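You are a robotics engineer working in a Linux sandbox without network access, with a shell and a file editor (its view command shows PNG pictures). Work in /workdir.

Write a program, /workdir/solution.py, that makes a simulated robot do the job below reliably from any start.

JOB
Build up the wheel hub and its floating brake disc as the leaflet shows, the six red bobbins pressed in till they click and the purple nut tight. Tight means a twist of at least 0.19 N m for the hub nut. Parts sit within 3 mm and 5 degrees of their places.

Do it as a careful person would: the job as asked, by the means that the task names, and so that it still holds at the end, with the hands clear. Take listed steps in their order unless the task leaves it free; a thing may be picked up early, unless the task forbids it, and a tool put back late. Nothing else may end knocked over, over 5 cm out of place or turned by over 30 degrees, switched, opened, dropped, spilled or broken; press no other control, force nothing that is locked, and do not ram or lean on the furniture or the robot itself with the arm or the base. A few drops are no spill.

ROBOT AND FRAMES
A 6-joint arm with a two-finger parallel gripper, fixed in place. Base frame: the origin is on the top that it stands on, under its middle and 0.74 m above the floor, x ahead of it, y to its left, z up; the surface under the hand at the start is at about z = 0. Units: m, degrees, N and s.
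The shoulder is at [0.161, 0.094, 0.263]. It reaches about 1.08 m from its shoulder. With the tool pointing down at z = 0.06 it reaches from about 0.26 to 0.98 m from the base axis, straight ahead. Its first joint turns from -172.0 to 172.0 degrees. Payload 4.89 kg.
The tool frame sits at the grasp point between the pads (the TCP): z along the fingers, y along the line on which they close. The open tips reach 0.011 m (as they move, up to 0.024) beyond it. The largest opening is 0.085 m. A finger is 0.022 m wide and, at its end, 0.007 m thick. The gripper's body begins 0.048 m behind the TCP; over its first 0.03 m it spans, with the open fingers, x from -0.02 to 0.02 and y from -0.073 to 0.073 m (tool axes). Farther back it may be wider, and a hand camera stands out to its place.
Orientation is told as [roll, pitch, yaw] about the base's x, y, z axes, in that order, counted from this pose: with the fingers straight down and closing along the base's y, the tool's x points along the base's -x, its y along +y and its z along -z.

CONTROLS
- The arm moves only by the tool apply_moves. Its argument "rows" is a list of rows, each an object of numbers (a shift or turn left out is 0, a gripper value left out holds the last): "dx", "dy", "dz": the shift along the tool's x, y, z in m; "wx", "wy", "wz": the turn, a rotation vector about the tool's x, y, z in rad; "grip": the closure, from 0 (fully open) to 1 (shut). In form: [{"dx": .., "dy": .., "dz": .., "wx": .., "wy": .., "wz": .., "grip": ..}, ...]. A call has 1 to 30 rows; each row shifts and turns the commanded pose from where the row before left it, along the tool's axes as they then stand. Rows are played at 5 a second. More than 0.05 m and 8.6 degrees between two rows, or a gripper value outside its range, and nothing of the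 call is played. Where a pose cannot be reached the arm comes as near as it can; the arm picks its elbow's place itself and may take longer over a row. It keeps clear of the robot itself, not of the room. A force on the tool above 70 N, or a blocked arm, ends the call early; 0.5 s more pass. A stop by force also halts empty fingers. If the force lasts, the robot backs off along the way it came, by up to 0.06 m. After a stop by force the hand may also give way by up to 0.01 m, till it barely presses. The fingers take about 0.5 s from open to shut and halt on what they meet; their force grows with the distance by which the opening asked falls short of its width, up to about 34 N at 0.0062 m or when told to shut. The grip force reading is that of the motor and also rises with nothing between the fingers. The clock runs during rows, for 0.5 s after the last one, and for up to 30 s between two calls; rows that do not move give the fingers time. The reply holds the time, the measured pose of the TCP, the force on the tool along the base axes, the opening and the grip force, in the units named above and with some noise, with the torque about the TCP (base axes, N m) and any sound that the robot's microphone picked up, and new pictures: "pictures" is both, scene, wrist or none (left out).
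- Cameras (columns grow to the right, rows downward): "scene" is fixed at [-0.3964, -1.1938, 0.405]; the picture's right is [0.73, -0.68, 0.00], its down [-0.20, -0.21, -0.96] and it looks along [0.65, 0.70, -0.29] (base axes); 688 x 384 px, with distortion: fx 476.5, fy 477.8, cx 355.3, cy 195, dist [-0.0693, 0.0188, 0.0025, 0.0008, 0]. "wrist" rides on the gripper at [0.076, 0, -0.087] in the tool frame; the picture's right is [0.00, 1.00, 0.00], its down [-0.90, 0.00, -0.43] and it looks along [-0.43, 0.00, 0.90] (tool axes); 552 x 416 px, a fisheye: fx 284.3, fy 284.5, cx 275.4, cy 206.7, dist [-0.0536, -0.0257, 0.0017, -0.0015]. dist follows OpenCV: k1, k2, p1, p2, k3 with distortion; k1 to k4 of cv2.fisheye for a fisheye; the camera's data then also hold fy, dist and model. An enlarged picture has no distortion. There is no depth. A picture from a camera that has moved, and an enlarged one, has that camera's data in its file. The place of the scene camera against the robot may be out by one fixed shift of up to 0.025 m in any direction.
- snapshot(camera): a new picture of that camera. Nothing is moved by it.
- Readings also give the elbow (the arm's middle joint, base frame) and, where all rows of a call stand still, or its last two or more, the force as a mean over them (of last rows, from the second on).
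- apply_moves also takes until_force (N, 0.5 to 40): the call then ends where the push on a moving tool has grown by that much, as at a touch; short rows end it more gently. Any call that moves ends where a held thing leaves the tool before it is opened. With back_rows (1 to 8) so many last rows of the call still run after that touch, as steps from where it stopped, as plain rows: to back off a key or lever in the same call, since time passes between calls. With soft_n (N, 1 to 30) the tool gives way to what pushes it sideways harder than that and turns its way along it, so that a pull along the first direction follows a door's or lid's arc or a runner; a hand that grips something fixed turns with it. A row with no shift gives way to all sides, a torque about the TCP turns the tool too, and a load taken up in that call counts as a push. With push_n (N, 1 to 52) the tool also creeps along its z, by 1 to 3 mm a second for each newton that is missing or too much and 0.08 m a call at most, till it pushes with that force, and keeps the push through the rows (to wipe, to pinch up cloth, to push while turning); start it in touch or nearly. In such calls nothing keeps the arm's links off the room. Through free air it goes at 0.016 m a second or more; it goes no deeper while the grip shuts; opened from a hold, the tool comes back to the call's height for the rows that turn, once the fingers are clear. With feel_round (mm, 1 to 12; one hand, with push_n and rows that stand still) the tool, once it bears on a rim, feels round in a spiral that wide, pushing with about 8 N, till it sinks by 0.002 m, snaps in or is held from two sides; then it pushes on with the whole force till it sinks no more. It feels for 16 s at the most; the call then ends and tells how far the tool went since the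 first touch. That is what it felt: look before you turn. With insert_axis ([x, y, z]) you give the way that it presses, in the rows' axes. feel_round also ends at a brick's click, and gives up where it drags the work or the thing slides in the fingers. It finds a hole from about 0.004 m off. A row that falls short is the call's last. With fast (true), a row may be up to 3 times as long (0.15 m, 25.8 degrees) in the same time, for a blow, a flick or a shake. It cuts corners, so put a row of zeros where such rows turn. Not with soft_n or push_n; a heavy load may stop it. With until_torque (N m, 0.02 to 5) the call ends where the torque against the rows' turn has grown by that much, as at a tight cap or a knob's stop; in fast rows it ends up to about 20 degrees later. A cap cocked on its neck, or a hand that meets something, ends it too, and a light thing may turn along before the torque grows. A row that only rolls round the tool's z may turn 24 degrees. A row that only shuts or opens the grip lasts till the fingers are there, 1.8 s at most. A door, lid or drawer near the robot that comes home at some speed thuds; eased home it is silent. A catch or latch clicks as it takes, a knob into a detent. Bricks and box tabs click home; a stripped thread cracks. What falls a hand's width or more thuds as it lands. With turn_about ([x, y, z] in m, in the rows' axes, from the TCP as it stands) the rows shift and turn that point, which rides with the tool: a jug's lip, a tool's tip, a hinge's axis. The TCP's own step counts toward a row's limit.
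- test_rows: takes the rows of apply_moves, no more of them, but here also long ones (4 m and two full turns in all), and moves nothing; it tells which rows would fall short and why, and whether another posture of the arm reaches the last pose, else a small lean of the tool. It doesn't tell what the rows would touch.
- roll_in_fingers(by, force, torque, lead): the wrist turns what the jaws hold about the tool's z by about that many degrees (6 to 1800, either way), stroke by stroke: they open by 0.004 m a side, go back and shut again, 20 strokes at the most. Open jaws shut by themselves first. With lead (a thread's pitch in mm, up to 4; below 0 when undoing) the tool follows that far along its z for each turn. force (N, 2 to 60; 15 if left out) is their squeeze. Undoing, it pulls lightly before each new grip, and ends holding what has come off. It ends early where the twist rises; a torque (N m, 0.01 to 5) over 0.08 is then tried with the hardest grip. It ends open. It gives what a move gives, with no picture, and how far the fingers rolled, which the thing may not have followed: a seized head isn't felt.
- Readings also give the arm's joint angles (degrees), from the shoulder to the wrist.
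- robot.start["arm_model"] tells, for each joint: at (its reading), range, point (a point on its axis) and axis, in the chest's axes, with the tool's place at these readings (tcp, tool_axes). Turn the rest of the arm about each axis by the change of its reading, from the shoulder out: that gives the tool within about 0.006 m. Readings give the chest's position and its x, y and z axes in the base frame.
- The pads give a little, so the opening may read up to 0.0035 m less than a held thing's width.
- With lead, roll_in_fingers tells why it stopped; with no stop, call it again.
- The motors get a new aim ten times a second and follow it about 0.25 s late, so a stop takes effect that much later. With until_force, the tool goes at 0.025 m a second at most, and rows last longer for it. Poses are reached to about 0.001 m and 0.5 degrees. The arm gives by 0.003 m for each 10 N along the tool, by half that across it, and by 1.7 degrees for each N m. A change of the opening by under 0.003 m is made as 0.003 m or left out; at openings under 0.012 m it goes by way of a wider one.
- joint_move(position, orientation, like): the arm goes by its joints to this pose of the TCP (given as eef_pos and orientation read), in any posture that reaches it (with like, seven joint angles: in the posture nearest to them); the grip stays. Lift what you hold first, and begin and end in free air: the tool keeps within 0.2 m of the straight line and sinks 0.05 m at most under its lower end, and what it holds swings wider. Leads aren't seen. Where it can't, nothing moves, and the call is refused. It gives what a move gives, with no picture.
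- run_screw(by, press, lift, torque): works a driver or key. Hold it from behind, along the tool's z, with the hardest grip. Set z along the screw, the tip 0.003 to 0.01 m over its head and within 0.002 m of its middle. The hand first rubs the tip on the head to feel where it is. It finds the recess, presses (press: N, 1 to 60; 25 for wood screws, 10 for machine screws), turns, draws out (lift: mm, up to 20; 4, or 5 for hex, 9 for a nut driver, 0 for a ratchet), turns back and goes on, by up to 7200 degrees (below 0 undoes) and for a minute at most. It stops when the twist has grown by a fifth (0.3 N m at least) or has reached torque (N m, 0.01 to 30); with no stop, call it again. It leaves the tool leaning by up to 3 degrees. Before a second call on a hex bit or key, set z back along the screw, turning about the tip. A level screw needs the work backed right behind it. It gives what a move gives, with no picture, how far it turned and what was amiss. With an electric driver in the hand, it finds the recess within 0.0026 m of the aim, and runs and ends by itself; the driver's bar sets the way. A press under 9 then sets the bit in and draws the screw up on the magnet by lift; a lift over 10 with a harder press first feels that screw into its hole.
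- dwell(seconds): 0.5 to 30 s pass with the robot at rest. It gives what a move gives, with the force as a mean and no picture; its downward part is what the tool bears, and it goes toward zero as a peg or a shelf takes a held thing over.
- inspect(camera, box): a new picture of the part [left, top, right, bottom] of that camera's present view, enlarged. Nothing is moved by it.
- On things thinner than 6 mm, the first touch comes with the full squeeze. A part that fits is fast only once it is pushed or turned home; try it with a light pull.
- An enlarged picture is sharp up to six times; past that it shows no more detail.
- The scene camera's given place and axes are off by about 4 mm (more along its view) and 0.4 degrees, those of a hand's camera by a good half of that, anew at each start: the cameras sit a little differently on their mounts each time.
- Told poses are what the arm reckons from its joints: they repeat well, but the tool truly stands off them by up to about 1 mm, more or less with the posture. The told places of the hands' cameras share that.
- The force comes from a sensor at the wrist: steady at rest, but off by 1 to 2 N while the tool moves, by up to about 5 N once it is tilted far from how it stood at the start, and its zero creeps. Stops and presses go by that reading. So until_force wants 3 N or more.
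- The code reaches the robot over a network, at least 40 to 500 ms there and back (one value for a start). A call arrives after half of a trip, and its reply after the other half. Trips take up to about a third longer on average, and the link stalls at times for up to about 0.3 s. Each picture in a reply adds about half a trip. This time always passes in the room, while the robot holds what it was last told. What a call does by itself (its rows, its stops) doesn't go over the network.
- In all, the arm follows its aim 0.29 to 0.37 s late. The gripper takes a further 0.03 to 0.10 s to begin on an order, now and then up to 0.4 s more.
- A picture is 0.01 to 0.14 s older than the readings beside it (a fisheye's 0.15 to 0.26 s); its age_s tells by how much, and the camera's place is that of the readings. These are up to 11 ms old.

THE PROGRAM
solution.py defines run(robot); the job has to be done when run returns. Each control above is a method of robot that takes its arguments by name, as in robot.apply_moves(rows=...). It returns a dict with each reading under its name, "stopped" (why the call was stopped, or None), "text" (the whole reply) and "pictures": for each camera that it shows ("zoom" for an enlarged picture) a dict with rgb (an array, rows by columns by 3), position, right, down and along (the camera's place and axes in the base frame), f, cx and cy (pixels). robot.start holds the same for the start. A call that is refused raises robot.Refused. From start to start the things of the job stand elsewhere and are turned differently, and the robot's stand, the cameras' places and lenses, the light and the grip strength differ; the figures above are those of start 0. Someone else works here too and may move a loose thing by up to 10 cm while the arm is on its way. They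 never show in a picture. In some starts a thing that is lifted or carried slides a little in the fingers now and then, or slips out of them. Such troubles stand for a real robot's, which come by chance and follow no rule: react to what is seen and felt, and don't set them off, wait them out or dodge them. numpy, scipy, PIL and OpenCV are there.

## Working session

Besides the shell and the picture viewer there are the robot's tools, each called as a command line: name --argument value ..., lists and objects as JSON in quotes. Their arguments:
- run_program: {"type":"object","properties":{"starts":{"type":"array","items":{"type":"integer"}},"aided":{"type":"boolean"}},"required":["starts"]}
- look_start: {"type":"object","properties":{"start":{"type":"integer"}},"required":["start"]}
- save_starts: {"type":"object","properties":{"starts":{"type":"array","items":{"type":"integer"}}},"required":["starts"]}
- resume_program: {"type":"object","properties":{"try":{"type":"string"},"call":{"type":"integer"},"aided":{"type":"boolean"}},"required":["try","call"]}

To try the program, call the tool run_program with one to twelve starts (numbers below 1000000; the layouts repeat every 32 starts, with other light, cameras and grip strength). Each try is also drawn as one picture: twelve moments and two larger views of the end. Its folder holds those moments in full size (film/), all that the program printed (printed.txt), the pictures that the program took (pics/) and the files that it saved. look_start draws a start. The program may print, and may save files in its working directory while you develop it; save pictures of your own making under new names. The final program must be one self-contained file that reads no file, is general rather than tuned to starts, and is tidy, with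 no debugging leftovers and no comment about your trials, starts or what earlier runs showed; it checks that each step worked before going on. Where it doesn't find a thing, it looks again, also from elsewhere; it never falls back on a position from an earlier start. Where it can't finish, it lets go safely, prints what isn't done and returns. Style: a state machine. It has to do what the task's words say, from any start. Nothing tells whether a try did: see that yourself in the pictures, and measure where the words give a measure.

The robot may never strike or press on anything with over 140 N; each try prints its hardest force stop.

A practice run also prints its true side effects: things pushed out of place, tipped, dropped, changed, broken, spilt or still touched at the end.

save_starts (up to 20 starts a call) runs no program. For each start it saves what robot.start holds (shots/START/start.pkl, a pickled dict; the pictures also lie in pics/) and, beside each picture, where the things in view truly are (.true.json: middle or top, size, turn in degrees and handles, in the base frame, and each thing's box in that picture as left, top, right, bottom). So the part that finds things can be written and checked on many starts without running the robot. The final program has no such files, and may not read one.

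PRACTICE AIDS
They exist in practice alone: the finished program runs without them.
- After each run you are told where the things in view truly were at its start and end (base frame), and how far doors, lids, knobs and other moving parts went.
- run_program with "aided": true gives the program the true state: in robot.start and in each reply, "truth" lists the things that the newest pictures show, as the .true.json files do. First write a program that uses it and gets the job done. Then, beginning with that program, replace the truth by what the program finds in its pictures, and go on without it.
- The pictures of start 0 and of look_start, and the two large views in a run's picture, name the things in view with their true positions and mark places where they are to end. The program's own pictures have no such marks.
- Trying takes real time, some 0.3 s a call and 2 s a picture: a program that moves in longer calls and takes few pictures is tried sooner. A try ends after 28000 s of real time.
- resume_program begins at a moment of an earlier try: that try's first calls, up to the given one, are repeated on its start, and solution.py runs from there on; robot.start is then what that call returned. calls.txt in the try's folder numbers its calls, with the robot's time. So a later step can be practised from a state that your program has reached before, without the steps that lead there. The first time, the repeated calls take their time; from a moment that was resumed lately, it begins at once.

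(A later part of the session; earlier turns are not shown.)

run_program --starts '[0,7,12,14,22,24]' --aided true

```text
start 0: the program ran to its end; ended at 1171 s after 608 calls; force stops 0; side effects: none; picture: runs/026_start0/film.png
truly, at the start (base frame, m): disc carrier middle [0.257, -0.612, 0.01], turned -72.0 degrees; floating brake disc middle [0.248, -0.293, 0.024], turned -73.0 degrees; toothed ring middle [-0.027, -0.582, 0.005], turned 69.0 degrees; wheel bearing middle [0.388, -0.808, 0.005], turned 41.0 degrees; bearing spacer middle [0.188, -0.911, 0.008], turned 169.0 degrees; wheel bearing middle [0.024, -0.714, 0.005], turned -151.0 degrees; disc bobbin middle [0.128, -0.507, 0.01], turned 147.0 degrees; disc bobbin middle [0.146, -0.589, 0.01], turned 12.0 degrees; disc bobbin middle [0.329, -0.478, 0.01], turned 77.0 degrees; disc bobbin middle [0.12, -0.64, 0.01], turned -86.0 degrees; disc bobbin middle [0.031, -0.23, 0.01], turned -100.0 degrees; disc bobbin middle [0.024, -0.412, 0.01], turned -24.0 degrees; hub nut middle [0.127, -0.805, 0.006], turned -169.0 degrees; leaflet middle [0.489, -0.46, 0.133], turned -90.0 degrees; disc rest middle [0.248, -0.293, 0.011], turned -81.0 degrees
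truly, at the end (base frame, m): disc carrier middle [0.23, -0.46, 0.046], turned -90.0 degrees; floating brake disc middle [0.23, -0.46, 0.043], turned -30.0 degrees; toothed ring middle [0.23, -0.46, 0.06], turned 70.0 degrees; wheel bearing middle [0.23, -0.46, 0.094], turned 43.0 degrees; bearing spacer middle [0.23, -0.46, 0.082], turned 167.0 degrees; wheel bearing middle [0.23, -0.46, 0.069], turned -152.0 degrees; disc bobbin middle [0.175, -0.429, 0.045], turned 133.0 degrees; disc bobbin middle [0.175, -0.492, 0.045], turned 12.0 degrees; disc bobbin middle [0.284, -0.428, 0.045], turned 63.0 degrees; disc bobbin middle [0.23, -0.523, 0.045], turned -86.0 degrees; disc bobbin middle [0.23, -0.397, 0.045], turned -81.0 degrees; disc bobbin middle [0.284, -0.491, 0.045], turned 22.0 degrees; hub nut middle [0.23, -0.46, 0.106], turned -161.0 degrees; leaflet middle [0.489, -0.46, 0.133], turned -90.0 degrees; disc rest middle [0.248, -0.293, 0.011], turned -81.0 degrees; bobbin board middle [0.08, -0.46, 0.009], turned -90.0 degrees
The hub is built up: all six bobbins have clicked and the nu

start 7: the program ran to its end; ended at 1371 s after 723 calls; force stops 0; side effects: none; picture: runs/026_start7/film.png
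truly, at the start (base frame, m): disc carrier middle [0.395, -0.599, 0.01], turned -96.0 degrees; floating brake disc middle [0.293, -0.123, 0.024], turned -106.0 degrees; toothed ring middle [0.021, -0.482, 0.005], turned -105.0 degrees; wheel bearing middle [0.443, -0.347, 0.005], turned -71.0 degrees; bearing spacer middle [0.112, -0.747, 0.008], turned 20.0 degrees; wheel bearing middle [0.263, -0.729, 0.005], turned 79.0 degrees; disc bobbin middle [0.29, -0.304, 0.01], turned -106.0 degrees; disc bobbin middle [0.245, -0.521, 0.01], turned -99.0 degrees; disc bobbin middle [0.194, -0.738, 0.01], turned -47.0 degrees; disc bobbin middle [0.266, -0.706, 0.02], turned 39.0 degrees; disc bobbin middle [0.276, -0.563, 0.01], turned -166.0 degrees; disc bobbin middle [0.126, -0.319, 0.01], turned 116.0 degrees; hub nut middle [0.397, -0.768, 0.006], turned -33.0 degrees; bobbin board middle [0.18, -0.41, 0.009], turned -90.0 degrees
truly, at the end (base frame, m): disc carrier middle [0.33, -0.41, 0.046], turned -90.0 degrees; floating brake disc middle [0.33, -0.41, 0.043], turned -90.0 degrees; toothed ring middle [0.33, -0.41, 0.06], turned -105.0 degrees; wheel bearing middle [0.33, -0.41, 0.094], turned -65.0 degrees; bearing spacer middle [0.33, -0.41, 0.082], turned 15.0 degrees; wheel bearing middle [0.33, -0.41, 0.069], turned 106.0 degrees; disc bobbin middle [0.385, -0.379, 0.045], turned -105.0 degrees; disc bobbin middle [0.275, -0.442, 0.045], turned -99.0 degrees; disc bobbin middle [0.33, -0.347, 0.045], turned -44.0 degrees; disc bobbin middle [0.385, -0.442, 0.045], turned 9.0 degrees; disc bobbin middle [0.33, -0.473, 0.045], turned -123.0 degrees; disc bobbin middle [0.276, -0.379, 0.045], turned 150.0 degrees; hub nut middle [0.33, -0.41, 0.106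], turned -28.0 degrees; leaflet middle [0.589, -0.41, 0.133], turned -90.0 degrees; bobbin board middle [0.18, -0.41, 0.009], turned -90.0 degrees; disc rest middle [0.293, -0.123, 0.011], turned -114.0 degrees
carry: the bearing slipped out of the fingers | pick: the bearing slipped out of the fingers | carry: the bearing slipped out of the fingers | carry: the nut slipped out of the fingers | The hub is built up: all six bobbins have clicked and the nu

start 12: the program ran to its end; ended at 789 s after 412 calls; force stops 0; side effects: none; picture: runs/026_start12/film.png
truly, at the start (base frame, m): disc carrier middle [0.265, -0.687, 0.01], turned -57.0 degrees; floating brake disc middle [0.238, -0.167, 0.024], turned -110.0 degrees; toothed ring middle [0.004, -0.538, 0.005], turned 82.0 degrees; wheel bearing middle [0.437, -0.914, 0.005], turned -80.0 degrees; bearing spacer middle [0.274, -0.84, 0.008], turned -175.0 degrees; wheel bearing middle [0.118, -0.743, 0.005], turned -171.0 degrees; disc bobbin middle [0.194, -0.389, 0.01], turned -141.0 degrees; disc bobbin middle [0.19, -0.563, 0.01], turned 96.0 degrees; disc bobbin middle [0.188, -0.511, 0.01], turned 128.0 degrees; disc bobbin middle [0.396, -0.544, 0.01], turned -81.0 degrees; disc bobbin middle [0.045, -0.606, 0.01], turned -175.0 degrees; disc bobbin middle [0.208, -0.351, 0.01], turned 1.0 degrees; hub nut middle [0.087, -0.886, 0.006], turned 43.0 degrees; bobbin board middle [0.13, -0.46, 0.009], turned -90.0 degrees
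truly, at the end (base frame, m): disc carrier middle [0.28, -0.46, 0.046], turned -90.0 degrees; floating brake disc middle [0.454, -0.035, 0.002], turned 179.0 degrees; toothed ring middle [0.004, -0.538, 0.005], turned 82.0 degrees; wheel bearing middle [0.437, -0.914, 0.005], turned -80.0 degrees; bearing spacer middle [0.274, -0.84, 0.008], turned -175.0 degrees; wheel bearing middle [0.118, -0.743, 0.005], turned -171.0 degrees; disc bobbin middle [0.36, -0.3, 0.01], turned -140.0 degrees; disc bobbin middle [0.19, -0.563, 0.01], turned 96.0 degrees; disc bobbin middle [0.139, -0.66, 0.01], turned 127.0 degrees; disc bobbin middle [0.396, -0.544, 0.01], turned -81.0 degrees; disc bobbin middle [0.045, -0.606, 0.01], turned -175.0 degrees; disc bobbin middle [0.42, -0.201, 0.01], turned 3.0 degrees; hub nut middle [0.087, -0.886, 0.006], turned 43.0 degrees; bobbin board middle [0.13, -0.46, 0.009], turned -90.0 degrees; disc rest middle [0.241, -0.126, 0.011], turned -101.0 degrees; leaflet middle [0.525, -0.491, 0.133], turned -90.0 degrees
carry: the brake disc has turned in the fingers | pick: the brake disc slipped out of the fingers | pick: the brake disc slipped out of the fingers | pick: the brake disc slipped out of the fingers | approach: there is no way to take the brake disc | pick: the brake disc slipped out of the fingers | pick: the brake disc slipped out of the fingers | Not finished: the brake disc slipped out of the fingers. Not

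start 14: the program ran to its end; ended at 1106 s after 570 calls; force stops 0; side effects: none; picture: runs/026_start14/film.png
truly, at the start (base frame, m): disc carrier middle [0.056, 0.683, 0.01], turned 105.0 degrees; floating brake disc middle [0.243, 0.176, 0.024], turned 78.0 degrees; toothed ring middle [0.322, 0.679, 0.005], turned 164.0 degrees; wheel bearing middle [0.088, 0.898, 0.005], turned 94.0 degrees; bearing spacer middle [0.364, 0.539, 0.008], turned -55.0 degrees; wheel bearing middle [0.288, 0.814, 0.005], turned 5.0 degrees; disc bobbin middle [0.205, 0.577, 0.01], turned -5.0 degrees; disc bobbin middle [0.209, 0.694, 0.01], turned 10.0 degrees; disc bobbin middle [0.199, 0.734, 0.01], turned -172.0 degrees; disc bobbin middle [-0.008, 0.471, 0.01], turned 117.0 degrees; disc bobbin middle [0.06, 0.563, 0.01], turned -129.0 degrees; disc bobbin middle [0.243, 0.651, 0.01], turned 88.0 degrees; hub nut middle [0.005, 0.91, 0.006], turned 18.0 degrees; bobbin board middle [0.268, 0.46, 0.009], turned 90.0 degrees
truly, at the end (base frame, m): disc carrier middle [0.118, 0.46, 0.046], turned 90.0 degrees; floating brake disc middle [0.118, 0.461, 0.043], turned 90.0 degrees; toothed ring middle [0.118, 0.46, 0.06], turned 149.0 degrees; wheel bearing middle [0.118, 0.46, 0.094], turned 92.0 degrees; wheel bearing middle [0.118, 0.461, 0.069], turned 9.0 degrees; disc bobbin middle [0.172, 0.492, 0.046], turned -6.0 degrees; disc bobbin middle [0.063, 0.492, 0.046], turned 10.0 degrees; disc bobbin middle [0.173, 0.429, 0.046], turned 173.0 degrees; disc bobbin middle [0.118, 0.397, 0.046], turned 162.0 degrees; disc bobbin middle [0.064, 0.429, 0.046], turned -159.0 degrees; disc bobbin middle [0.118, 0.523, 0.046], turned 88.0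 degrees; hub nut middle [0.118, 0.46, 0.106], turned 14.0 degrees; bobbin board middle [0.268, 0.46, 0.009], turned 90.0 degrees; disc rest middle [0.243, 0.176, 0.011], turned 70.0 degrees; leaflet middle [-0.141, 0.46, 0.133], turned 90.0 degrees
The hub is built up: all six bobbins have clicked and the nu

start 22: the program ran to its end; ended at 1848 s after 839 calls; force stops 0; side effects: none; picture: runs/026_start22/film.png
truly, at the start (base frame, m): disc carrier middle [0.343, -0.668, 0.01], turned -176.0 degrees; floating brake disc middle [0.324, -0.173, 0.024], turned -104.0 degrees; toothed ring middle [0.288, -0.841, 0.005], turned 14.0 degrees; wheel bearing middle [0.196, -0.731, 0.005], turned -170.0 degrees; bearing spacer middle [0.391, -0.92, 0.008], turned 54.0 degrees; wheel bearing middle [0.495, -0.725, 0.005], turned -46.0 degrees; disc bobbin middle [0.319, -0.552, 0.01], turned -145.0 degrees; disc bobbin middle [0.108, -0.283, 0.01], turned -17.0 degrees; disc bobbin middle [0.38, -0.407, 0.018], turned -9.0 degrees; disc bobbin middle [0.371, -0.567, 0.01], turned 49.0 degrees; disc bobbin middle [0.049, -0.526, 0.01], turned -177.0 degrees; disc bobbin middle [0.054, -0.432, 0.01], turned -167.0 degrees; hub nut middle [0.509, -0.927, 0.006], turned -16.0 degrees; leaflet middle [0.577, -0.437, 0.133], turned -89.0 degrees; disc rest middle [0.324, -0.173, 0.011], turned -112.0 degrees; bobbin board middle [0.18, -0.46, 0.009], turned -90.0 degrees
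truly, at the end (base frame, m): disc carrier middle [0.33, -0.46, 0.046], turned -90.0 degrees; floating brake disc middle [0.33, -0.461, 0.043], turned -150.0 degrees; toothed ring middle [0.33, -0.46, 0.06], turned 16.0 degrees; wheel bearing middle [0.33, -0.46, 0.069], turned -168.0 degrees; bearing spacer middle [0.33, -0.46, 0.082], turned 54.0 degrees; wheel bearing middle [0.33, -0.46, 0.094], turned -47.0 degrees; disc bobbin middle [0.33, -0.397, 0.045], turned -146.0 degrees; disc bobbin middle [0.276, -0.492, 0.045], turned 12.0 degrees; disc bobbin middle [0.385, -0.429, 0.045], turned 6.0 degrees; disc bobbin middle [0.33, -0.523, 0.045], turned 49.0 degrees; disc bobbin middle [0.385, -0.492, 0.045], turned -63.0 degrees; disc bobbin middle [0.276, -0.429, 0.045], turned -167.0 degrees; hub nut middle [0.33, -0.46, 0.106], turned -17.0 degrees; leaflet middle [0.577, -0.437, 0.133], turned -89.0 degrees; bobbin board middle [0.18, -0.46, 0.009], turned -90.0 degrees; disc rest middle [0.324, -0.174, 0.011], turned -112.0 degrees
carry: the brake disc does not sit well in the fingers | recover: the brake disc slipped out of the fingers | carry: the bobbin slipped out of the fingers | carry: the bobbin slipped out of the fingers | The hub is built up: all six bobbins have clicked and the nu

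start 24: the program ran to its end; ended at 339 s after 601 calls; force stops 0; side effects: none; picture: runs/026_start24/film.png
truly, at the start (base frame, m): disc carrier middle [0.131, 0.665, 0.01], turned 52.0 degrees; floating brake disc middle [-0.136, 0.278, 0.024], turned 45.0 degrees; toothed ring middle [0.272, 0.595, 0.005], turned 58.0 degrees; wheel bearing middle [0.391, 0.868, 0.005], turned -97.0 degrees; bearing spacer middle [0.192, 0.552, 0.008], turned -64.0 degrees; wheel bearing middle [0.407, 0.663, 0.005], turned 41.0 degrees; disc bobbin middle [0.002, 0.371, 0.01], turned -67.0 degrees; disc bobbin middle [0.257, 0.614, 0.019], turned 8.0 degrees; disc bobbin middle [0.305, 0.395, 0.01], turned -154.0 degrees; disc bobbin middle [-0.01, 0.442, 0.01], turned -117.0 degrees; disc bobbin middle [0.019, 0.234, 0.01], turned -114.0 degrees; disc bobbin middle [0.223, 0.359, 0.01], turned 110.0 degrees; hub nut middle [0.276, 0.795, 0.006], turned 57.0 degrees; bobbin board middle [0.163, 0.417, 0.009], turned 45.0 degrees
truly, at the end (base frame, m): disc carrier middle [0.056, 0.523, 0.046], turned 45.0 degrees; floating brake disc middle [-0.136, 0.278, 0.024], turned 45.0 degrees; toothed ring middle [0.272, 0.595, 0.005], turned 58.0 degrees; wheel bearing middle [0.391, 0.868, 0.005], turned -97.0 degrees; bearing spacer middle [0.192, 0.552, 0.008], turned -64.0 degrees; wheel bearing middle [0.407, 0.663, 0.005], turned 41.0 degrees; disc bobbin middle [0.002, 0.371, 0.01], turned -67.0 degrees; disc bobbin middle [0.257, 0.614, 0.019], turned 8.0 degrees; disc bobbin middle [0.305, 0.395, 0.01], turned -154.0 degrees; disc bobbin middle [-0.099, 0.453, 0.01], turned -117.0 degrees; disc bobbin middle [0.019, 0.234, 0.01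], turned -114.0 degrees; disc bobbin middle [0.223, 0.359, 0.01], turned 110.0 degrees; hub nut middle [0.276, 0.795, 0.006], turned 57.0 degrees; leaflet middle [-0.126, 0.706, 0.133], turned 45.0 degrees; bobbin board middle [0.163, 0.417, 0.009], turned 45.0 degrees; disc rest middle [-0.136, 0.278, 0.011], turned 37.0 degrees
examine: the brake disc is not where it was seen | examine: the brake disc is not where it was seen | survey: the arm did not get through (it fell short) | examine: the brake disc is not where it was seen | examine: the brake disc is not where it was seen | examine: the brake disc is not where it was seen | survey: the arm did not get through (it fell short) | Not finished: the arm did not get through (it fell short). N
```

```bash
cd /workdir && ls runs/026_start12 && cat runs/026_start12/dev.txt | cut -c1-220 | head -150
```

```text
calls.txt
dev.txt
film
film.png
log.pkl
pics
printed.txt
solution.py
#0 0s seek_hub 
#4 6s survey 
#22 34s calibrate 
   hub (278.8,-461.0,-0.4)y-0.1t0.0 mount [-2.9 -1.4  2.9] [-0.13 -0.09  0.06]
#40 81s take_stock 
   carr[264,-687,0] brak[238,-167,22] bobb[189,-563,0] bobb[395,-545,0] bobb[187,-511,0] bobb[193,-389,0] bobb[43,-607,0] bobb[209,-351,0] toot[4,-537,0] bear[435,-913,0] bear[116,-742,0] spac[272,-840,0] nut[85,-885,0]
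   leaflet (147.5,-30.4,0.0)y-0.3t0.0 bobbin board (-149.2,1.1,0.0)y0.0t0.0 disc rest (-41.6,293.7,-0.0)y61.9t0.0
#40 81s examine bobbin
   rec bobb (186.8,-512.3,-0.7)y0.0t0.0 d=[0.0,-1.3,-0.3] a=0.0 s=0.90 err=[-1.2,-1.3,-0.7]
#48 109s approach bobbin
   park lean 0 yaw 0 open 31 cost 0
   ref bobb (186.8,-512.0,-0.7)y-0.0t0.0 d=[-0.0,0.3,0.0] a=0.0 s=0.84 err=[-1.2,-1.0,-0.7]
#56 124s carry bobbin
   ref bobb (137.1,-662.5,29.4)y-0.0t0.7 d=[0.2,-0.7,-0.4] a=0.7 s=0.85 err=[-0.8,-0.6,-1.6]
#59 129s park bobbin
   left at (137.6,-660.5,-1.3)y-0.0t0.7 goal (138.4,-660.7,-0.4)y-0.0t0.0
#65 140s examine bobbin
   rec bobb (193.0,-389.7,-0.8)y-0.0t0.1 d=[0.2,-0.7,-0.4] a=0.1 s=0.89 err=[-0.9,-0.7,-0.8]
#74 157s approach bobbin
   park lean 0 yaw -60 open 31 cost 9
   ref bobb (192.9,-389.8,-0.8)y-0.0t0.0 d=[-0.1,-0.1,0.0] a=0.0 s=0.76 err=[-1.1,-0.8,-0.8]
#82 174s carry bobbin
   ref bobb (360.0,-302.1,30.0)y-0.0t0.3 d=[-0.8,-0.7,-0.5] a=0.3 s=0.85 err=[-1.0,-1.1,-1.0]
#85 178s park bobbin
      #87 p=[0.3598, -0.3006, 0.0354] F=[0.5, -0.8, 0.5] M=[0.11, 0.05, 0.01] stopped in row 11: the force on the tool changed by as much as was ask
   left at (359.2,-301.3,-1.6)y-0.0t0.3 goal (359.2,-301.1,-0.4)y-0.0t0.0
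#89 187s examine bobbin
   rec bobb (207.3,-351.7,-0.8)y-0.0t0.1 d=[-1.5,-0.7,-0.4] a=0.1 s=0.89 err=[-0.7,-0.7,-0.8]
#98 207s approach bobbin
   park lean 0 yaw -165 open 31 cost 0
   ref bobb (207.5,-351.7,-0.8)y0.0t0.0 d=[0.1,-0.1,0.0] a=0.0 s=0.77 err=[-0.5,-0.7,-0.8]
#105 219s carry bobbin
   ref bobb (418.4,-201.7,27.8)y0.0t0.1 d=[0.1,-0.4,-2.0] a=0.1 s=0.78 err=[-0.6,-0.7,-0.2]
#108 224s park bobbin
   left at (419.8,-201.5,-0.6)y0.0t0.1 goal (419.4,-201.3,-0.4)y0.0t0.0
#112 232s examine carrier
   rec carr (263.8,-688.0,-1.0)y-56.7t0.2 d=[0.0,-0.8,-0.5] a=0.2 s=0.86 err=[-1.1,-1.0,-1.5]
#119 244s approach carrier
   fit lean 0 yaw -87 open 68 cost 0
   ref carr (263.9,-688.1,-1.0)y-56.7t0.0 d=[0.0,-0.1,0.0] a=0.0 s=0.73 err=[-1.1,-1.1,-1.5]
#127 256s carry carrier
   ref carr (278.7,-461.2,120.5)y-90.4t0.5 d=[-0.2,0.2,0.8] a=0.2 s=0.76 err=[-1.4,-0.2,-0.0]
#131 263s lower carrier
      #137 p=[0.279, -0.4606, 0.0658] F=[0.1, -0.9, -2.2] M=[0.13, 0.01, 0.01] stopped in row 13: the force on the tool changed by as much as was ask
   left at (278.9,-460.7,36.1)y-90.0t0.1 goal (278.8,-461.0,35.6)y-90.1t0.0
#139 280s examine carrier
   rec carr (278.8,-460.9,34.8)y-89.9t0.2 d=[-0.1,-0.2,-1.2] a=0.3 s=0.84 err=[-1.2,-0.8,-1.7]
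#146 288s examine brake disc
   rec brak (237.4,-168.1,21.4)y9.9t0.1 d=[-0.6,-1.0,-0.2] a=0.1 s=0.99 err=[-0.5,-1.1,-0.6]
#152 300s approach brake disc
   fit lean 0 yaw -110 open 40 cost 0
   ref brak (237.3,-167.9,21.4)y9.8t0.0 d=[-0.2,0.2,0.0] a=0.0 s=0.79 err=[-0.7,-0.9,-0.6]
#159 317s carry brake disc
Hitch in carry: the brake disc has turned in the fingers
#163 327s recover brake disc
      #170 p=[0.4752, -0.1275, 0.0382] F=[-0.7, -1.8, -0.8] M=[0.64, -0.14, 0.05] stopped in row 9: the force on the tool changed by as much as was aske
#173 352s survey brake disc
#195 387s take_stock brake disc
   bobb[137,-661,0] bobb[43,-607,0] bobb[187,-565,0] bobb[395,-547,0] bobb[359,-301,0] bobb[419,-203,0] toot[2,-538,0] bear[116,-744,0] bear[435,-916,0] spac[272,-842,0] nut[84,-887,0]
   leaflet (148.3,-30.0,0.0)y-0.1t0.0 bobbin board (-150.6,-0.1,0.0)y-0.1t0.0 disc rest (-41.6,293.7,-0.0)y61.9t0.0
#195 387s search brake disc
   rec brak (464.5,-41.9,-1.0)y-1.1t0.1 d=[7.7,3.1,-22.6] a=0.1 s=1.00 err=[-0.5,-0.9,-1.0]
#202 408s examine brake disc
   rec brak (464.5,-41.9,-0.6)y-1.1t0.1 d=[-0.0,-0.0,0.4] a=0.1 s=0.99 err=[-0.5,-0.9,-0.6]
#208 417s approach brake disc
   fit lean 0 yaw -121 open 40 cost 0
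   ref brak (464.7,-41.5,-0.6)y-1.1t0.0 d=[0.2,0.4,0.0] a=0.0 s=0.78 err=[-0.3,-0.5,-0.6]
      #215 p=[0.5397, -0.0875, 0.0345] F=[-0.6, -0.4, -0.3] M=[0.08, -0.08, 0.0] stopped in row 6: the held thing left the tool; the commanded pose is 
Hitch in pick: the brake disc slipped out of the fingers
#216 429s recover brake disc
#217 433s survey brake disc
#236 458s take_stock brake disc
   bobb[43,-607,0] bobb[189,-563,0] bobb[395,-545,0] bobb[419,-201,0] bobb[359,-301,0] bobb[137,-659,0] toot[4,-537,0] bear[436,-914,0] bear[116,-743,0] spac[272,-840,0] nut[86,-885,0]
   leaflet (147.6,-30.3,0.0)y-0.3t0.0 bobbin board (-149.3,1.0,0.0)y0.1t0.0 disc rest (-41.6,293.7,-0.0)y61.9t0.0
#236 458s search brake disc
   rec brak (461.1,-39.7,-0.8)y-1.1t0.1 d=[-1.7,9.3,-22.4] a=0.1 s=1.00 err=[-0.9,-0.7,-0.8]
#243 479s examine brake disc
   rec brak (461.3,-39.8,-0.8)y-1.1t0.2 d=[0.2,-0.2,-0.0] a=0.2 s=0.99 err=[-0.7,-0.8,-0.8]
#249 487s approach brake disc
   fit lean 0 yaw -181 open 40 cost 0
   ref brak (461.6,-40.0,-0.8)y-1.0t0.0 d=[0.3,-0.1,0.0] a=0.0 s=0.82 err=[-0.4,-1.0,-0.8]
      #256 p=[0.4602, -0.1276, 0.0524] F=[-0.1, -0.5, 0.2] M=[0.09, 0.01, -0.01] stopped in row 7: the held thing left the tool; the commanded pose is 
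Hitch in pick: the brake disc slipped out of the fingers
#257 500s recover brake disc
#258 504s survey brake disc
#278 534s take_stock brake disc
   bobb[137,-661,0] bobb[187,-565,0] bobb[395,-545,0] bobb[359,-301,0] bobb[419,-203,0] bobb[43,-607,0] toot[2,-537,0] bear[434,-915,0] bear[115,-744,0] spac[271,-841,0] nut[84,-886,0]
   leaflet (148.0,-30.7,0.0)y-0.1t0.0 bobbin board (-150.7,0.2,0.0)y-0.1t0.0 disc rest (-41.6,293.7,-0.0)y61.9t0.0
#278 534s search brake disc
   rec brak (461.4,-34.2,-0.8)y-1.1t0.1 d=[8.6,2.8,-22.3] a=0.1 s=0.99 err=[-0.6,-1.2,-0.8]
#284 554s examine brake disc
   rec brak (461.4,-34.1,-0.6)y-1.1t0.2 d=[-0.0,0.1,0.2] a=0.2 s=0.99 err=[-0.6,-1.1,-0.6]
#290 563s approach brake disc
   fit lean 0 yaw -61 open 40 cost 0
   ref brak (461.3,-34.1,-0.6)y-1.1t0.0 d=[-0.1,0.0,0.0] a=0.0 s=1.00 err=[-0.7,-1.1,-0.6]
      #297 p=[0.5376, 0.007, 0.0304] F=[-0.1, -0.3, 0.5] M=[0.04, -0.01, -0.01] stopped in row 5: the held thing left the tool; the commanded pose is 
Hitch in pick: the brake disc slipped out of the fingers
#298 574s recover brake disc
#299 579s survey brake disc
#318 605s take_stock brake disc
   brak[456,-52,22] bobb[137,-663,0] bobb[189,-565,0] bobb[397,-545,0] bobb[421,-201,0] bobb[361,-301,0] bobb[43,-609,0] toot[3,-539,0] bear[435,-916,0] bear[116,-745,0] spac[272,-843,0] nut[85,-888,0]
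   leaflet (149.2,-30.9,0.0)y-0.5t0.0 bobbin board (-149.9,-1.2,0.0)y0.1t0.0 disc rest (-41.6,293.7,-0.0)y61.9t0.0
#318 605s examine brake disc
   rec brak (456.6,-37.0,-1.0)y-1.2t0.2 d=[0.9,15.2,-22.5] a=0.2 s=1.00 err=[-0.4,-1.0,-1.0]
#324 625s approach brake disc
Hitch in approach: there is no way to take the brake disc
#324 625s recover brake disc
#325 633s survey brake disc
#345 660s take_stock brake disc
   bobb[43,-607,0] bobb[189,-565,0] bobb[395,-545,0] bobb[359,-301,0] bobb[137,-661,0] bobb[419,-201,0] toot[4,-537,0] bear[436,-914,0] bear[117,-743,0] spac[273,-840,0] nut[86,-886,0]
   leaflet (147.6,-30.3,0.0)y-0.3t0.0 bobbin board (-149.2,1.1,0.0)y0.1t0.0 disc rest (-41.6,293.7,-0.0)y61.9t0.0
#345 660s search brake disc
   rec brak (456.5,-36.8,-0.8)y-1.2t0.2 d=[-2.3,8.1,-22.3] a=0.2 s=1.00 err=[-0.5,-0.8,-0.8]
#352 682s examine brake disc
   rec brak (456.5,-36.7,-0.7)y-1.2t0.1 d=[-0.0,0.1,0.1] a=0.1 s=1.00 err=[-0.5,-0.7,-0.7]
#358 690s approach brake disc
   fit lean 0 yaw -181 open 40 cost 0
   ref brak (457.1,-36.9,-0.7)y-1.2t0.0 d=[0.6,-0.2,0.0] a=0.0 s=0.83 err=[0.1,-0.9,-0.7]
      #366 p=[0.4533, -0.1243, 0.0505] F=[-0.7, -0.4, 0.8] M=[0.06, -0.1, -0.01] stopped in row 7: the held thing left the tool; the commanded pose is 
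Hitch in pick: the brake disc slipped out of the fingers
#367 704s recover brake disc
#368 708s survey brake disc
#388 737s take_stock brake disc
   bobb[137,-661,0] bobb[43,-607,0] bobb[187,-565,0] bobb[395,-545,0] bobb[359,-301,0] bobb[419,-203,0] toot[2,-537,0] bear[115,-743,0] bear[434,-914,0] spac[270,-841,0] nut[84,-886,0]
   leaflet (148.2,-30.6,0.0)y-0.2t0.0 bobbin board (-150.7,0.1,0.0)y-0.1t0.0 disc rest (-41.6,293.7,-0.0)y61.9t0.0
#388 737s search brake disc
   rec brak (454.7,-32.9,-0.7)y-1.0t0.1 d=[7.9,2.1,-22.2] a=0.1 s=0.97 err=[-1.3,-0.9,-0.7]
#394 758s examine brake disc
   rec brak (454.8,-33.0,-0.6)y-1.0t0.2 d=[0.1,-0.1,0.1] a=0.2 s=1.00 err=[-1.2,-1.0,-0.6]
#400 766s approach brake disc
   fit lean 0 yaw -61 open 40 cost 0
   ref brak (454.8,-32.9,-0.6)y-0.9t0.0 d=[-0.1,0.1,0.0] a=0.0 s=0.96 err=[-1.2,-0.9,-0.6]
      #407 p=[0.5313, 0.0077, 0.0309] F=[-0.7, -1.3, 0.5] M=[0.18, -0.1, 0.01] stopped in row 4: the held thing left the tool; the commanded pose is 
Hitch in pick: the brake disc slipped out of the fingers
#408 778s withdraw brake disc
Not finished: the brake disc slipped out of the fingers. Not fitted: brake disc, bobbin, bobbin, bobbin, bobbin, bobbin, bobbin, toothed ring, bearing, spacer, bearing, nut.
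```

```bash
cd /workdir && cat runs/026_start24/dev.txt | cut -c1-220 | head -120; python3 my/health.py '026*'
```

```text
#0 0s seek_hub 
#4 6s survey 
#52 23s calibrate 
   hub (57.3,523.3,0.1)y-225.0t0.0 mount [-2.7 -0.5  2.4] [-0.22 -0.1  -0.15]
#69 63s take_stock 
   carr[132,664,0] brak[-135,277,22] bobb[15,233,0] bobb[223,357,0] bobb[307,395,0] bobb[-11,441,0] bobb[257,613,0] bobb[3,371,0] toot[273,595,0] bear[408,662,0] bear[393,867,0] spac[194,551,0] nut[277,794,0]
   leaflet (168.7,-0.2,0.0)y1.2t0.0 bobbin board (-150.7,0.5,0.0)y-0.1t0.0 disc rest (-38.4,309.7,0.0)y-97.9t0.0
#69 63s examine bobbin
   rec bobb (-9.7,441.6,-0.6)y0.0t0.1 d=[1.0,0.2,-0.6] a=0.1 s=0.92 err=[0.3,-0.4,-0.6]
#75 83s approach bobbin
   park lean 0 yaw 45 open 31 cost 0
   ref bobb (-9.3,441.7,-0.6)y0.0t0.0 d=[0.4,0.1,0.0] a=0.0 s=0.83 err=[0.7,-0.3,-0.6]
#82 95s carry bobbin
   ref bobb (-97.1,451.4,29.2)y0.0t0.2 d=[0.8,-0.8,-0.3] a=0.2 s=0.80 err=[0.9,-0.6,-0.8]
#85 99s park bobbin
   left at (-97.9,452.2,-0.9)y0.0t0.2 goal (-98.2,452.6,0.1)y0.0t0.0
#89 109s examine carrier
   rec carr (131.1,664.5,-0.2)y51.6t0.1 d=[-0.6,0.4,-0.3] a=0.1 s=0.91 err=[0.1,-0.5,-0.7]
#96 120s approach carrier
   fit lean 0 yaw -38 open 68 cost 0
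   ref carr (131.3,664.7,-0.2)y51.6t0.0 d=[0.1,0.2,0.0] a=0.0 s=0.72 err=[0.3,-0.3,-0.7]
#103 131s carry carrier
   ref carr (56.6,523.0,119.9)y45.1t0.2 d=[-0.3,-0.5,0.1] a=0.2 s=0.75 err=[0.6,0.0,0.4]
#106 137s lower carrier
   left at (57.3,523.3,35.9)y45.1t0.3 goal (57.3,523.3,36.1)y45.0t0.0
#113 152s examine carrier
   rec carr (57.0,523.1,35.6)y45.1t0.2 d=[-0.2,-0.2,-0.3] a=0.3 s=0.93 err=[1.0,0.0,-0.9]
#120 160s examine brake disc
Hitch in examine: the brake disc is not where it was seen
#174 160s recover brake disc
#175 169s survey brake disc
#208 191s take_stock brake disc
   brak[-136,278,22] bobb[223,355,0] bobb[1,369,0] bobb[305,393,0] bobb[19,231,0] bobb[257,615,0] bobb[-99,453,0] toot[272,595,0] bear[391,868,0] bear[407,663,0] spac[192,552,0] nut[276,795,0]
   leaflet (163.4,-0.6,0.0)y-0.8t0.0 bobbin board (-149.0,1.0,0.0)y-0.0t0.0 disc rest (-38.4,309.7,0.0)y-97.9t0.0
#208 191s examine brake disc
Hitch in examine: the brake disc is not where it was seen
#262 207s recover brake disc
#263 211s survey brake disc
Hitch in survey: the arm did not get through (it fell short)
#301 218s recover brake disc
#301 218s survey brake disc
#335 240s take_stock brake disc
   brak[-136,277,22] bobb[225,357,0] bobb[1,369,0] bobb[305,393,0] bobb[257,613,0] bobb[19,231,0] bobb[-99,453,0] toot[273,594,0] bear[392,867,0] bear[408,662,0] spac[193,551,0] nut[277,794,0]
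   leaflet (162.8,-0.2,0.0)y0.0t0.0 bobbin board (-150.2,1.0,0.0)y-0.0t0.0 disc rest (-38.4,309.7,0.0)y-97.9t0.0
#335 240s examine brake disc
Hitch in examine: the brake disc is not where it was seen
#389 240s recover brake disc
#389 240s survey brake disc
#437 274s take_stock brake disc
   brak[-134,278,22] bobb[225,357,0] bobb[305,395,0] bobb[-103,453,0] bobb[19,233,0] bobb[259,613,0] bobb[3,371,0] toot[273,595,0] bear[408,663,0] bear[392,866,0] spac[194,551,0] nut[277,794,0]
   leaflet (163.3,0.9,0.0)y0.2t0.0 bobbin board (-150.8,-0.0,0.0)y-0.1t0.0 disc rest (-38.4,309.7,0.0)y-97.9t0.0
#437 274s examine brake disc
Hitch in examine: the brake disc is not where it was seen
#491 274s recover brake disc
#491 274s survey brake disc
#524 312s take_stock brake disc
   brak[-136,277,22] bobb[19,231,0] bobb[223,355,0] bobb[305,393,0] bobb[257,615,0] bobb[-99,451,0] bobb[1,369,0] bear[391,868,0] bear[407,663,0] spac[192,552,0] nut[276,795,0]
   leaflet (162.9,-2.2,0.0)y-1.8t0.0 bobbin board (-149.2,0.9,0.0)y0.1t0.0 disc rest (-38.4,309.7,0.0)y-97.9t0.0
#524 312s examine brake disc
Hitch in examine: the brake disc is not where it was seen
#578 327s recover brake disc
#579 331s survey brake disc
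Hitch in survey: the arm did not get through (it fell short)
#599 335s withdraw brake disc
Not finished: the arm did not get through (it fell short). Not fitted: brake disc, bobbin, bobbin, bobbin, bobbin, bobbin, bobbin, toothed ring, bearing, spacer, bearing, nut.
026_start0 low13 park4 press6/6@32 roll-T surv1 srch0 F: fit:
026_start12 low1 park3 press0/0@0 roll surv7 srch5 F: #162carr.brak31 #164reco.brak30 fit:
026_start14 low13 park2 press6/6@27 roll-T surv1 srch0 F: fit:
026_start22 low13 park9 press6/6@33 roll-T surv4 srch1 F: fit: ref.brak.21
026_start24 low1 park1 press0/0@0 roll surv7 srch0 F: fit:
026_start7 low13 park2 press6/6@30 roll-T surv5 srch0 F: #109lowe.carr13 fit:
```

```bash
cd /workdir && cat my/src/g_plan.py
```

```text
# ---------------------------------------------------------------------------------------------
# What stands where, and planning round it
# ---------------------------------------------------------------------------------------------

LEAFLET_ORDER = [CARRIER, DISC] + [BOBBIN] * 6 + [TOOTHED_RING, BEARING, SPACER, BEARING, NUT]
HOVER = 0.04                # the hand takes its last look this far short of a grasp
LEAST_ROOM = 1.2 * MM       # between the hand and anything that it is not to touch
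TRAVEL_ROOM = 14 * MM
TRAVEL_HEIGHT = 0.035       # of the lowest point that moves across the table
DISC_SAG = 3.7              # of the disc when it is held by its rim


@dataclass(eq=False)
class Part:
    shape: Shape
    pose: Pose
    examined: bool = False
    fitted: bool = False

    @property
    def solids(self):
        any_way_round = self.shape is BOBBIN and not self.examined
        return placed([tube(0, 14, (0, 30))] if any_way_round else self.shape.solids, self.pose)

    @property
    def middle(self):
        return self.pose(Z * self.shape.height / 2)


@dataclass
class Bench:
    """What is known to stand on the table."""
    hub: Pose
    furniture: dict = field(default_factory=dict)
    parts: list = field(default_factory=list)
    edge: np.ndarray = None

    @property
    def level(self):
        return self.hub.p[2]

    @property
    def stack_top(self):
        """The place on the spindle up to which it is filled."""
        return self.hub.p + Z * (36 * MM + sum(part.shape.height for part in self.fitted() if part.shape not in (DISC, BOBBIN)))

    @property
    def next_shape(self):
        return (LEAFLET_ORDER + [None])[len(self.fitted())]

    def solids(self, *without):
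        solids = STAND + placed(HUB.solids + STUDS.solids + [WALL], self.hub)
        for shape, pose in self.furniture.items():
            solids += placed(shape.solids, pose)
        return solids + [solid for part in self.parts if part not in without for solid in part.solids]

    def loose(self, shape=None):
        return [part for part in self.parts if not part.fitted and shape in (None, part.shape)]

    def fitted(self, shape=None):
        return [part for part in self.parts if part.fitted and shape in (None, part.shape)]

    def from_hub(self, point):
        return level_distance(point, self.hub.p)

    def from_edge(self, point):
        return cv2.pointPolygonTest(self.edge, (float(point[0]), float(point[1])), True)

    def crowds_hub(self, part):
        """Whether a part lies where the fitted disc would keep the hand from it."""
        return self.from_hub(part.middle) < DISC.radius + max(part.shape.radius, 0.024) + 0.012

    def seats(self, shape):
        """The poses in which the next part of this kind can come to rest in its place."""
        if shape is CARRIER:
            return [self.hub.shifted(36 * MM * Z).spun(a) for a in (30, 150, 270)]
        if shape is DISC:
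            return [flat_pose(self.hub.p + 41 * MM * Z, self.fitted(CARRIER)[0].pose.yaw + a) for a in range(0, 360, 60)]
        if shape is BOBBIN:
            disc = self.fitted(DISC)[0].pose
            holes = [disc(HOLE_CIRCLE * bearing_to(a)) - 6 * MM * Z for a in range(0, 360, 60)]
            places = [hole for hole in holes if all(level_distance(hole, b.pose.p) > 0.02 for b in self.fitted(BOBBIN))]
        else:
            places = [self.stack_top]
        return [flat_pose(place + shape.travel * Z, a) for place in places for a in range(0, 360, 15)]

    def is_seated(self, part):
        """Whether a part sits in its place; a bobbin may still want its press, the nut its turns."""
        sunk = part.shape.travel + 2 * MM
        proud, tilt = {BOBBIN: (2.5 * MM, 10), NUT: (2.5 * MM, 6)}.get(part.shape, (1.5 * MM, 3.5))
        yaw = {CARRIER: 2.5, DISC: 0.7}.get(part.shape, 360)
        return part.pose.tilt < tilt and any(
            level_distance(part.pose.p, seat.p) < 2 * MM and -sunk < part.pose.p[2] - seat.p[2] < proud
            and abs(wrap(part.pose.yaw - seat.yaw)) < yaw for seat in self.seats(part.shape))

    def on_spindle(self, part):
        return part.shape not in (DISC, BOBBIN) and self.from_hub(part.pose.p) < 0.015

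    def heights_at(self, part):
        """The lowest and the highest that a part can lie, going by where it is."""
        if self.on_spindle(part):
            return self.stack_top[2], self.level + SPINDLE_TOP
        return self.level, self.level + (0.08 if self.from_hub(part.pose.p) < DISC.radius else 0.045)

    def free_spots(self, part, count=5):
        """Places on the table, nearest first, with room for a part and for the fingers round it."""
        steps = np.arange(-0.6, 0.6, 0.02)
        spots = np.array([self.hub((x, y, 0)) for x in steps for y in steps])
        room = np.min([distance_to_any(self.solids(part), spots + z * Z, 0.2) for z in (0.01, 0.06)], axis=0)
        radius = max(part.shape.radius, 0.02)
        cost = np.linalg.norm(spots - part.middle, axis=1) + 8 * np.maximum(0, radius + 0.06 - room)
        good = (room > radius + 0.025) & (np.linalg.norm(spots - self.hub.p, axis=1) > radius + 0.15)
        chosen, whole = [part.middle], Room(self, part)
        for spot in spots[good][np.argsort(cost[good])]:
            above = [Pose(spot + z * Z, tool_axes(heading(spot))) for z in (0.03, 0.15)]
            if (self.from_edge(spot) > radius + 0.07 and all(math.dist(spot, other) > 0.05 for other in chosen)
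                    and all(posture(tool).strain < 0.25 and whole.for_hand(tool, WIDE_OPEN) > 0.01 for tool in above[::-1])):
                chosen.append(spot)
                if len(chosen) > count:
                    break
        return chosen[1:]

    def lift_over(self, pose):
        """How far a part has to rise from a pose to be free to travel."""
        round_spindle = self.from_hub(pose.p) < 0.045 and pose.p[2] > self.level + 0.03
        return self.level + SPINDLE_TOP + 10 * MM - pose.p[2] if round_spindle else HOVER - 10 * MM


@dataclass
class Load:
    """A part in the hand; grip is its pose in the tool's frame, width its size between the fingers."""
    part: Part
    grip: Pose
    width: float

    def tool_for(self, pose):
        return pose @ self.grip.inverse()


@dataclass
class Berth:
    """A tool pose with room for the fingers to open, and the way in or out."""
    tool: Pose
    opening: float
    back: np.ndarray
    cost: float

    @property
    def hover(self):
        return self.tool.shifted(self.back)


class Room:
    """The free space on a bench, with some of its parts left out."""

    def __init__(self, bench, *without):
        self.bench, self.level, self.solids = bench, bench.level, bench.solids(*without)

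    def for_hand(self, tool, opening, most_strain=1.0):
        """The least gap round the hand and the arm; negative if they cannot be there."""
        stance = posture(tool)
        tips, rest, extra = hand_skin(round(opening / MM))
        tips, rest, balls = tool(tips), tool(rest), stance.balls
        if stance.strain >= most_strain or tips[:, 2].min() < self.level + 0.6 * MM:
            return -1.0
        near_hand = self.solids + [stance.shoulder]
        gaps = [np.minimum(distance_to_any(solids, points, enough), points[:, 2] - self.level) - size
                for solids, points, size, enough in ((near_hand, rest, extra, 0.025), (self.solids, balls[:, :3], balls[:, 3], 0.09))]
        return min(distance_to_any(near_hand, tips, 0.02).min(), *(gap.min() for gap in gaps))

    def for_load(self, tool, load):
        return distance_to_any(self.solids, (tool @ load.grip)(load.part.shape.skin), 0.02).min() if load else 1.0

    def berth(self, tool, width, backs):
        """The best way for the fingers to come to something of this width or to leave it, or None."""
        shut, best = self.for_hand(tool, width), None
        if shut < LEAST_ROOM:
            return None
        for (rank, back), gap in itertools.product(enumerate(backs), (7 * MM, 4.5 * MM, 2.5 * MM)):
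            room = shut
            for share in np.linspace(0, 1, 2 + int(np.linalg.norm(back) / 0.015)):
                if room >= LEAST_ROOM:
                    room = min(room, self.for_hand(tool.shifted(share * back), width + 2 * gap))
            cost = 3 * max(0, 7 - min(room, gap) / MM) + max(0, 7 - gap / MM) + 2 * rank
            if room >= LEAST_ROOM and (best is None or cost < best.cost):
                best = Berth(tool, width + 2 * gap, back, cost)
            if best and best.opening > width + 2 * min(gap, room) - MM:
                break
        return best

    def way_out(self, tool, load):
        """The tool poses that lift a part clear, sliding it first if something overhangs it, or None."""
        pose, width = load.part.pose, load.width
        least = min(2.5 * MM, distance_to_any(self.solids, pose(load.part.shape.skin)).min() - 0.7 * MM)
        lift, eased = self.bench.lift_over(pose) * Z, load.tool_for(pose.shifted(4.5 * MM * Z))
        slides = [far * MM * bearing_to(a) for far in (15, 30, 50, 80) for a in range(0, 360, 30)]
        for slide in [0 * Z] + slides:
            path = [eased, eased.shifted(slide), eased.shifted(slide + lift)]
            poses = traced(path, 5 * MM, 5)[::-1]
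            if (self.for_load(path[-1], load) > 3 * MM and all(self.for_load(p, load) >= least for p in poses)
                    and all(self.for_hand(p, width) >= LEAST_ROOM / 2 for p in poses[::2])):
                return [tool] + (path if slide.any() else path[::2])
        return None

    def routes(self, start, end, opening, load=None):
        """Clear paths from one tool pose to another, the lowest and shortest first."""
        def gap(tool):
            return min(self.for_hand(tool, opening, most_strain), self.for_load(tool, load))

        def clear(tool):
            """Room is to grow with the distance from either end."""
            return gap(tool) >= min(TRAVEL_ROOM, *(room - 1 * MM + 0.15 * tool.distance_to(at) for at, room in ends))

        def raised(tool, height):
            points = [tool(hand_skin(round(opening / MM))[0])] + ([(tool @ load.grip)(load.part.shape.skin)] if load else [])
            return tool.shifted(max(0, self.level + height - np.vstack(points)[:, 2].min()) * Z)

        most_strain = max(1.0, posture(start).strain + 0.1)
        ends = [(start, max(gap(start), -2 * MM)), (end, max(gap(end), 0))]
        outward = unit(((start.p + end.p) / 2 - BASE_AXIS) * [1, 1, 0])
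        detours = [0 * Z] + [far * (turn(Z, a) @ outward) for far in (0.1, 0.2) for a in (0, 90, 180, 270)]
        # An option has a height, a detour and a manner: both ends rise to the height, or only the far or the near one.
        options = itertools.product([0, 0.02, 0.04, 0.065, 0.095, 0.14, 0.2, 0.28], detours, (0.5, 0, 1))
        for rise, detour, manner in sorted(options, key=lambda o: o[0] + np.linalg.norm(o[1]) + 0.06 * (o[2] != 0.5)):
            a, b = raised(start, TRAVEL_HEIGHT + rise * (manner > 0)), raised(end, TRAVEL_HEIGHT + rise * (manner < 1))
            via = raised(Pose((a.p + b.p) / 2 + detour, glide(a, b, [manner])[0].R), TRAVEL_HEIGHT + rise)
            path = ([start] + [a] * (a.distance_to(start) > MM) + [via] * bool(detour.any() or manner != 0.5)
                    + [b] * (b.distance_to(end) > MM) + [end])
            if all(posture(tool).strain < most_strain for tool in path[1:]):
                if all(map(clear, traced(path, 0.06, 35)[1:])) and all(map(clear, traced(path, 12 * MM, 7)[1:])):
                    yield path

    def viewpoints(self, here, target, radius, distance, slants, taken=()):
        """Tool poses, best first, that show a place from a side unlike those of the poses already taken."""
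        marks = target + 4 * MM * Z + circle(radius / MM, 0, count=8)[:, :3]
        here_yaw, options = posture(here).yaw, []
        for yaw, (rank, slant), farther in itertools.product(range(0, 360, 15), enumerate(slants), (0, 0.05, 0.11)):
            axes = tool_axes(yaw, CAMERA_SLANT - slant)
            eye = target + (distance + farther) * (turn(Z, yaw) @ turn(Y, -slant) @ Z)
            tool = Pose(eye - axes @ CAMERA_PLACE, axes)
            stance = posture(tool)
            if stance.strain < 0.9:
                alike = sum(max(0, 75 - abs(wrap(yaw - other.yaw))) for other in taken)
                cost = 2 * alike + 15 * rank + 400 * farther + 40 * stance.strain + 0.12 * abs(stance.yaw - here_yaw)
                options.append((cost, eye, tool))

        def judged(cost, eye, tool):
            if self.for_hand(tool, WIDE_OPEN) < TRAVEL_ROOM or self.for_hand(tool, 0) < 5 * MM or tool.p[2] < self.level + 0.06:
                return None
            return cost + 150 * (1 - in_sight(eye, marks, self.solids).mean()), tool

        return best_first(options, judged, 60)


def best_first(options, judged, patience):
    """Goes through (cost, ...) options lazily, weighing a few at a time.

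    judged gives an option's full cost and what to yield for it, or nothing to rule it out.
    """
    waiting, order = [], itertools.count()
    for option in sorted(options, key=lambda option: option[0]):
        while waiting and (waiting[0][0] <= option[0] or len(waiting) >= patience):
            yield heapq.heappop(waiting)[2]
        verdict = judged(*option)
        if verdict:
            heapq.heappush(waiting, (verdict[0], next(order), verdict[1]))
    while waiting:
        yield heapq.heappop(waiting)[2]


def lean_of(tool):
    return angle_between(tool.axis, -Z)


def grip_frames(part):
    """Frames on a part, each with its cost: the fingertips reach down to the origin and close along the y axis."""
    pose, shape = part.pose, part.shape
    if shape is DISC:
        depths = {shape.tip_level: 0, -6 * MM: 12, -2 * MM: 35, 1.1 * MM: 70}
        return [(cost, (pose.spun(a) @ Pose((0, 87 * MM, level))).spun(flip))
                for level, cost in depths.items() for a in range(0, 360, 60) for flip in (0, 180)]
    if pose.tilt < 40:
        return [(0, (pose @ Pose(shape.tip_level * Z)).spun(a)) for a in range(0, 360, 15)]
    if shape is not BOBBIN:
        return []
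    if pose.tilt > 140:
        return [(0, Pose(pose(18.3 * MM * Z), swing(Z, -pose.axis)).spun(a)) for a in range(0, 360, 15)]
    return [(0, flat_pose(pose(BOBBIN_HEAD) - depth * MM * Z, heading(pose.axis) + flip)) for depth in (6.8, 4.5) for flip in (0, 180)]


def grasp_tool(frame, lean, width, cornered=0.27):
    """The tool pose for a grip frame. A leaning hand takes the part near the low corner of its pads."""
    along_pad = np.clip(cornered * lean, -8, 8) * MM
    axes = tool_axes(0, lean)
    raised = (PAD_HALF_WIDTH - abs(along_pad)) * abs(np.sin(np.radians(lean)))
    return frame @ Pose(raised * Z - axes @ [-along_pad, 0, tip_reach(width)], axes)


def load_of(part, tool):
    """How a part will sit in the hand once it is lifted."""
    pose = part.pose
    if part.shape is DISC:
        pinch = tool(8 * MM * Z)
        sag = Pose(pinch, turn(unit(np.cross(Z, pose.p - pinch)), DISC_SAG))
        pose = sag @ pose.shifted(-pinch)
    return Load(part, tool.inverse() @ pose, part.shape.width)


def resting_poses(load, tool, spots, righting):
    """Poses in which to set a part down. To right a bobbin that is on its head, it is toppled first."""
    pose = tool @ load.grip
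    toppling = righting and pose.tilt > 140
    axes = (turn(tool.R[:, 1], 72) if toppling else swing(pose.axis, Z) if righting else np.eye(3)) @ pose.R
    tips = load.grip.inverse()(hand_skin(round(load.width / MM))[0])
    lift = max(3.5 * MM * toppling - (load.part.shape.skin @ axes[2]).min(), 1 * MM - (tips @ axes[2]).min())
    return [Pose(spot + lift * Z, turn(Z, a) @ axes) for spot in spots for a in range(0, 360, 20)]


def placings(room, load, here, goals, most_lean, patience):
    """The goals, best first, at which the hand has room to let go, each with its berth."""
    def judged(cost, goal, tool):
        backs = [room.bench.lift_over(goal) * Z]
        berth = room.berth(tool, load.width, backs)
        return berth and (cost + berth.cost, (goal, berth))

    options, here_yaw = [], posture(here).yaw
    for goal in goals:
        tool = load.tool_for(goal)
        stance = posture(tool) if lean_of(tool) <= most_lean else None
        if stance and stance.strain < 0.9:
            cost = 20 * stance.strain + 0.03 * abs(stance.yaw - here_yaw) + 30 * here.distance_to(tool)
            options.append((cost, goal, tool))
    return best_first(options, judged, patience)


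@dataclass
class Errand:
    """A part that is to be fitted, or else set down at one of some spots."""
    part: Part
    spots: list = None
    righting: bool = True

    def placings(self, room, load, tool, patience=30):
        if self.spots is not None:
            return placings(room, load, tool, resting_poses(load, tool, self.spots, self.righting), 66, patience)
        most_lean = 42 if self.part.shape is DISC else 13
        return placings(room, load, tool, room.bench.seats(self.part.shape), most_lean, patience)

    def grasps(self, room, here):
        """The berths, best first, from which the part can be lifted and brought to a goal."""
        part, here_yaw = self.part, posture(here).yaw
        turning = self.righting and part.pose.tilt > 40
        if turning:
            leans = [(lean, cornered) for lean in (-8, -15, -28, -35, -45, 45) for cornered in (0.1, 0.17)]
        else:
            leans = [(lean, 0.27) for lean in range(-40, 61, 10)]
        options = []
        for (cost, frame), (lean, cornered) in itertools.product(grip_frames(part), leans):
            tool = grasp_tool(frame, lean, part.shape.width, cornered)
            stance = posture(tool)
            if stance.strain < 0.9:
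                cost += abs(lean) * (0.2 if turning else 1) + 20 * stance.strain + 0.02 * abs(stance.yaw - here_yaw)
                options.append((cost, tool))

        def judged(cost, tool):
            load = load_of(part, tool)
            berth = room.berth(tool, part.shape.width, [-HOVER * tool.axis, HOVER * Z][:1 + (lean_of(tool) > 5)])
            placing = berth and next(self.placings(room, load, tool, 1), None)
            path = placing and room.way_out(tool, load)
            return path and (cost + berth.cost + 200 * level_distance(path[1].p, path[-1].p), berth)

        return best_first(options, judged, 12)
```

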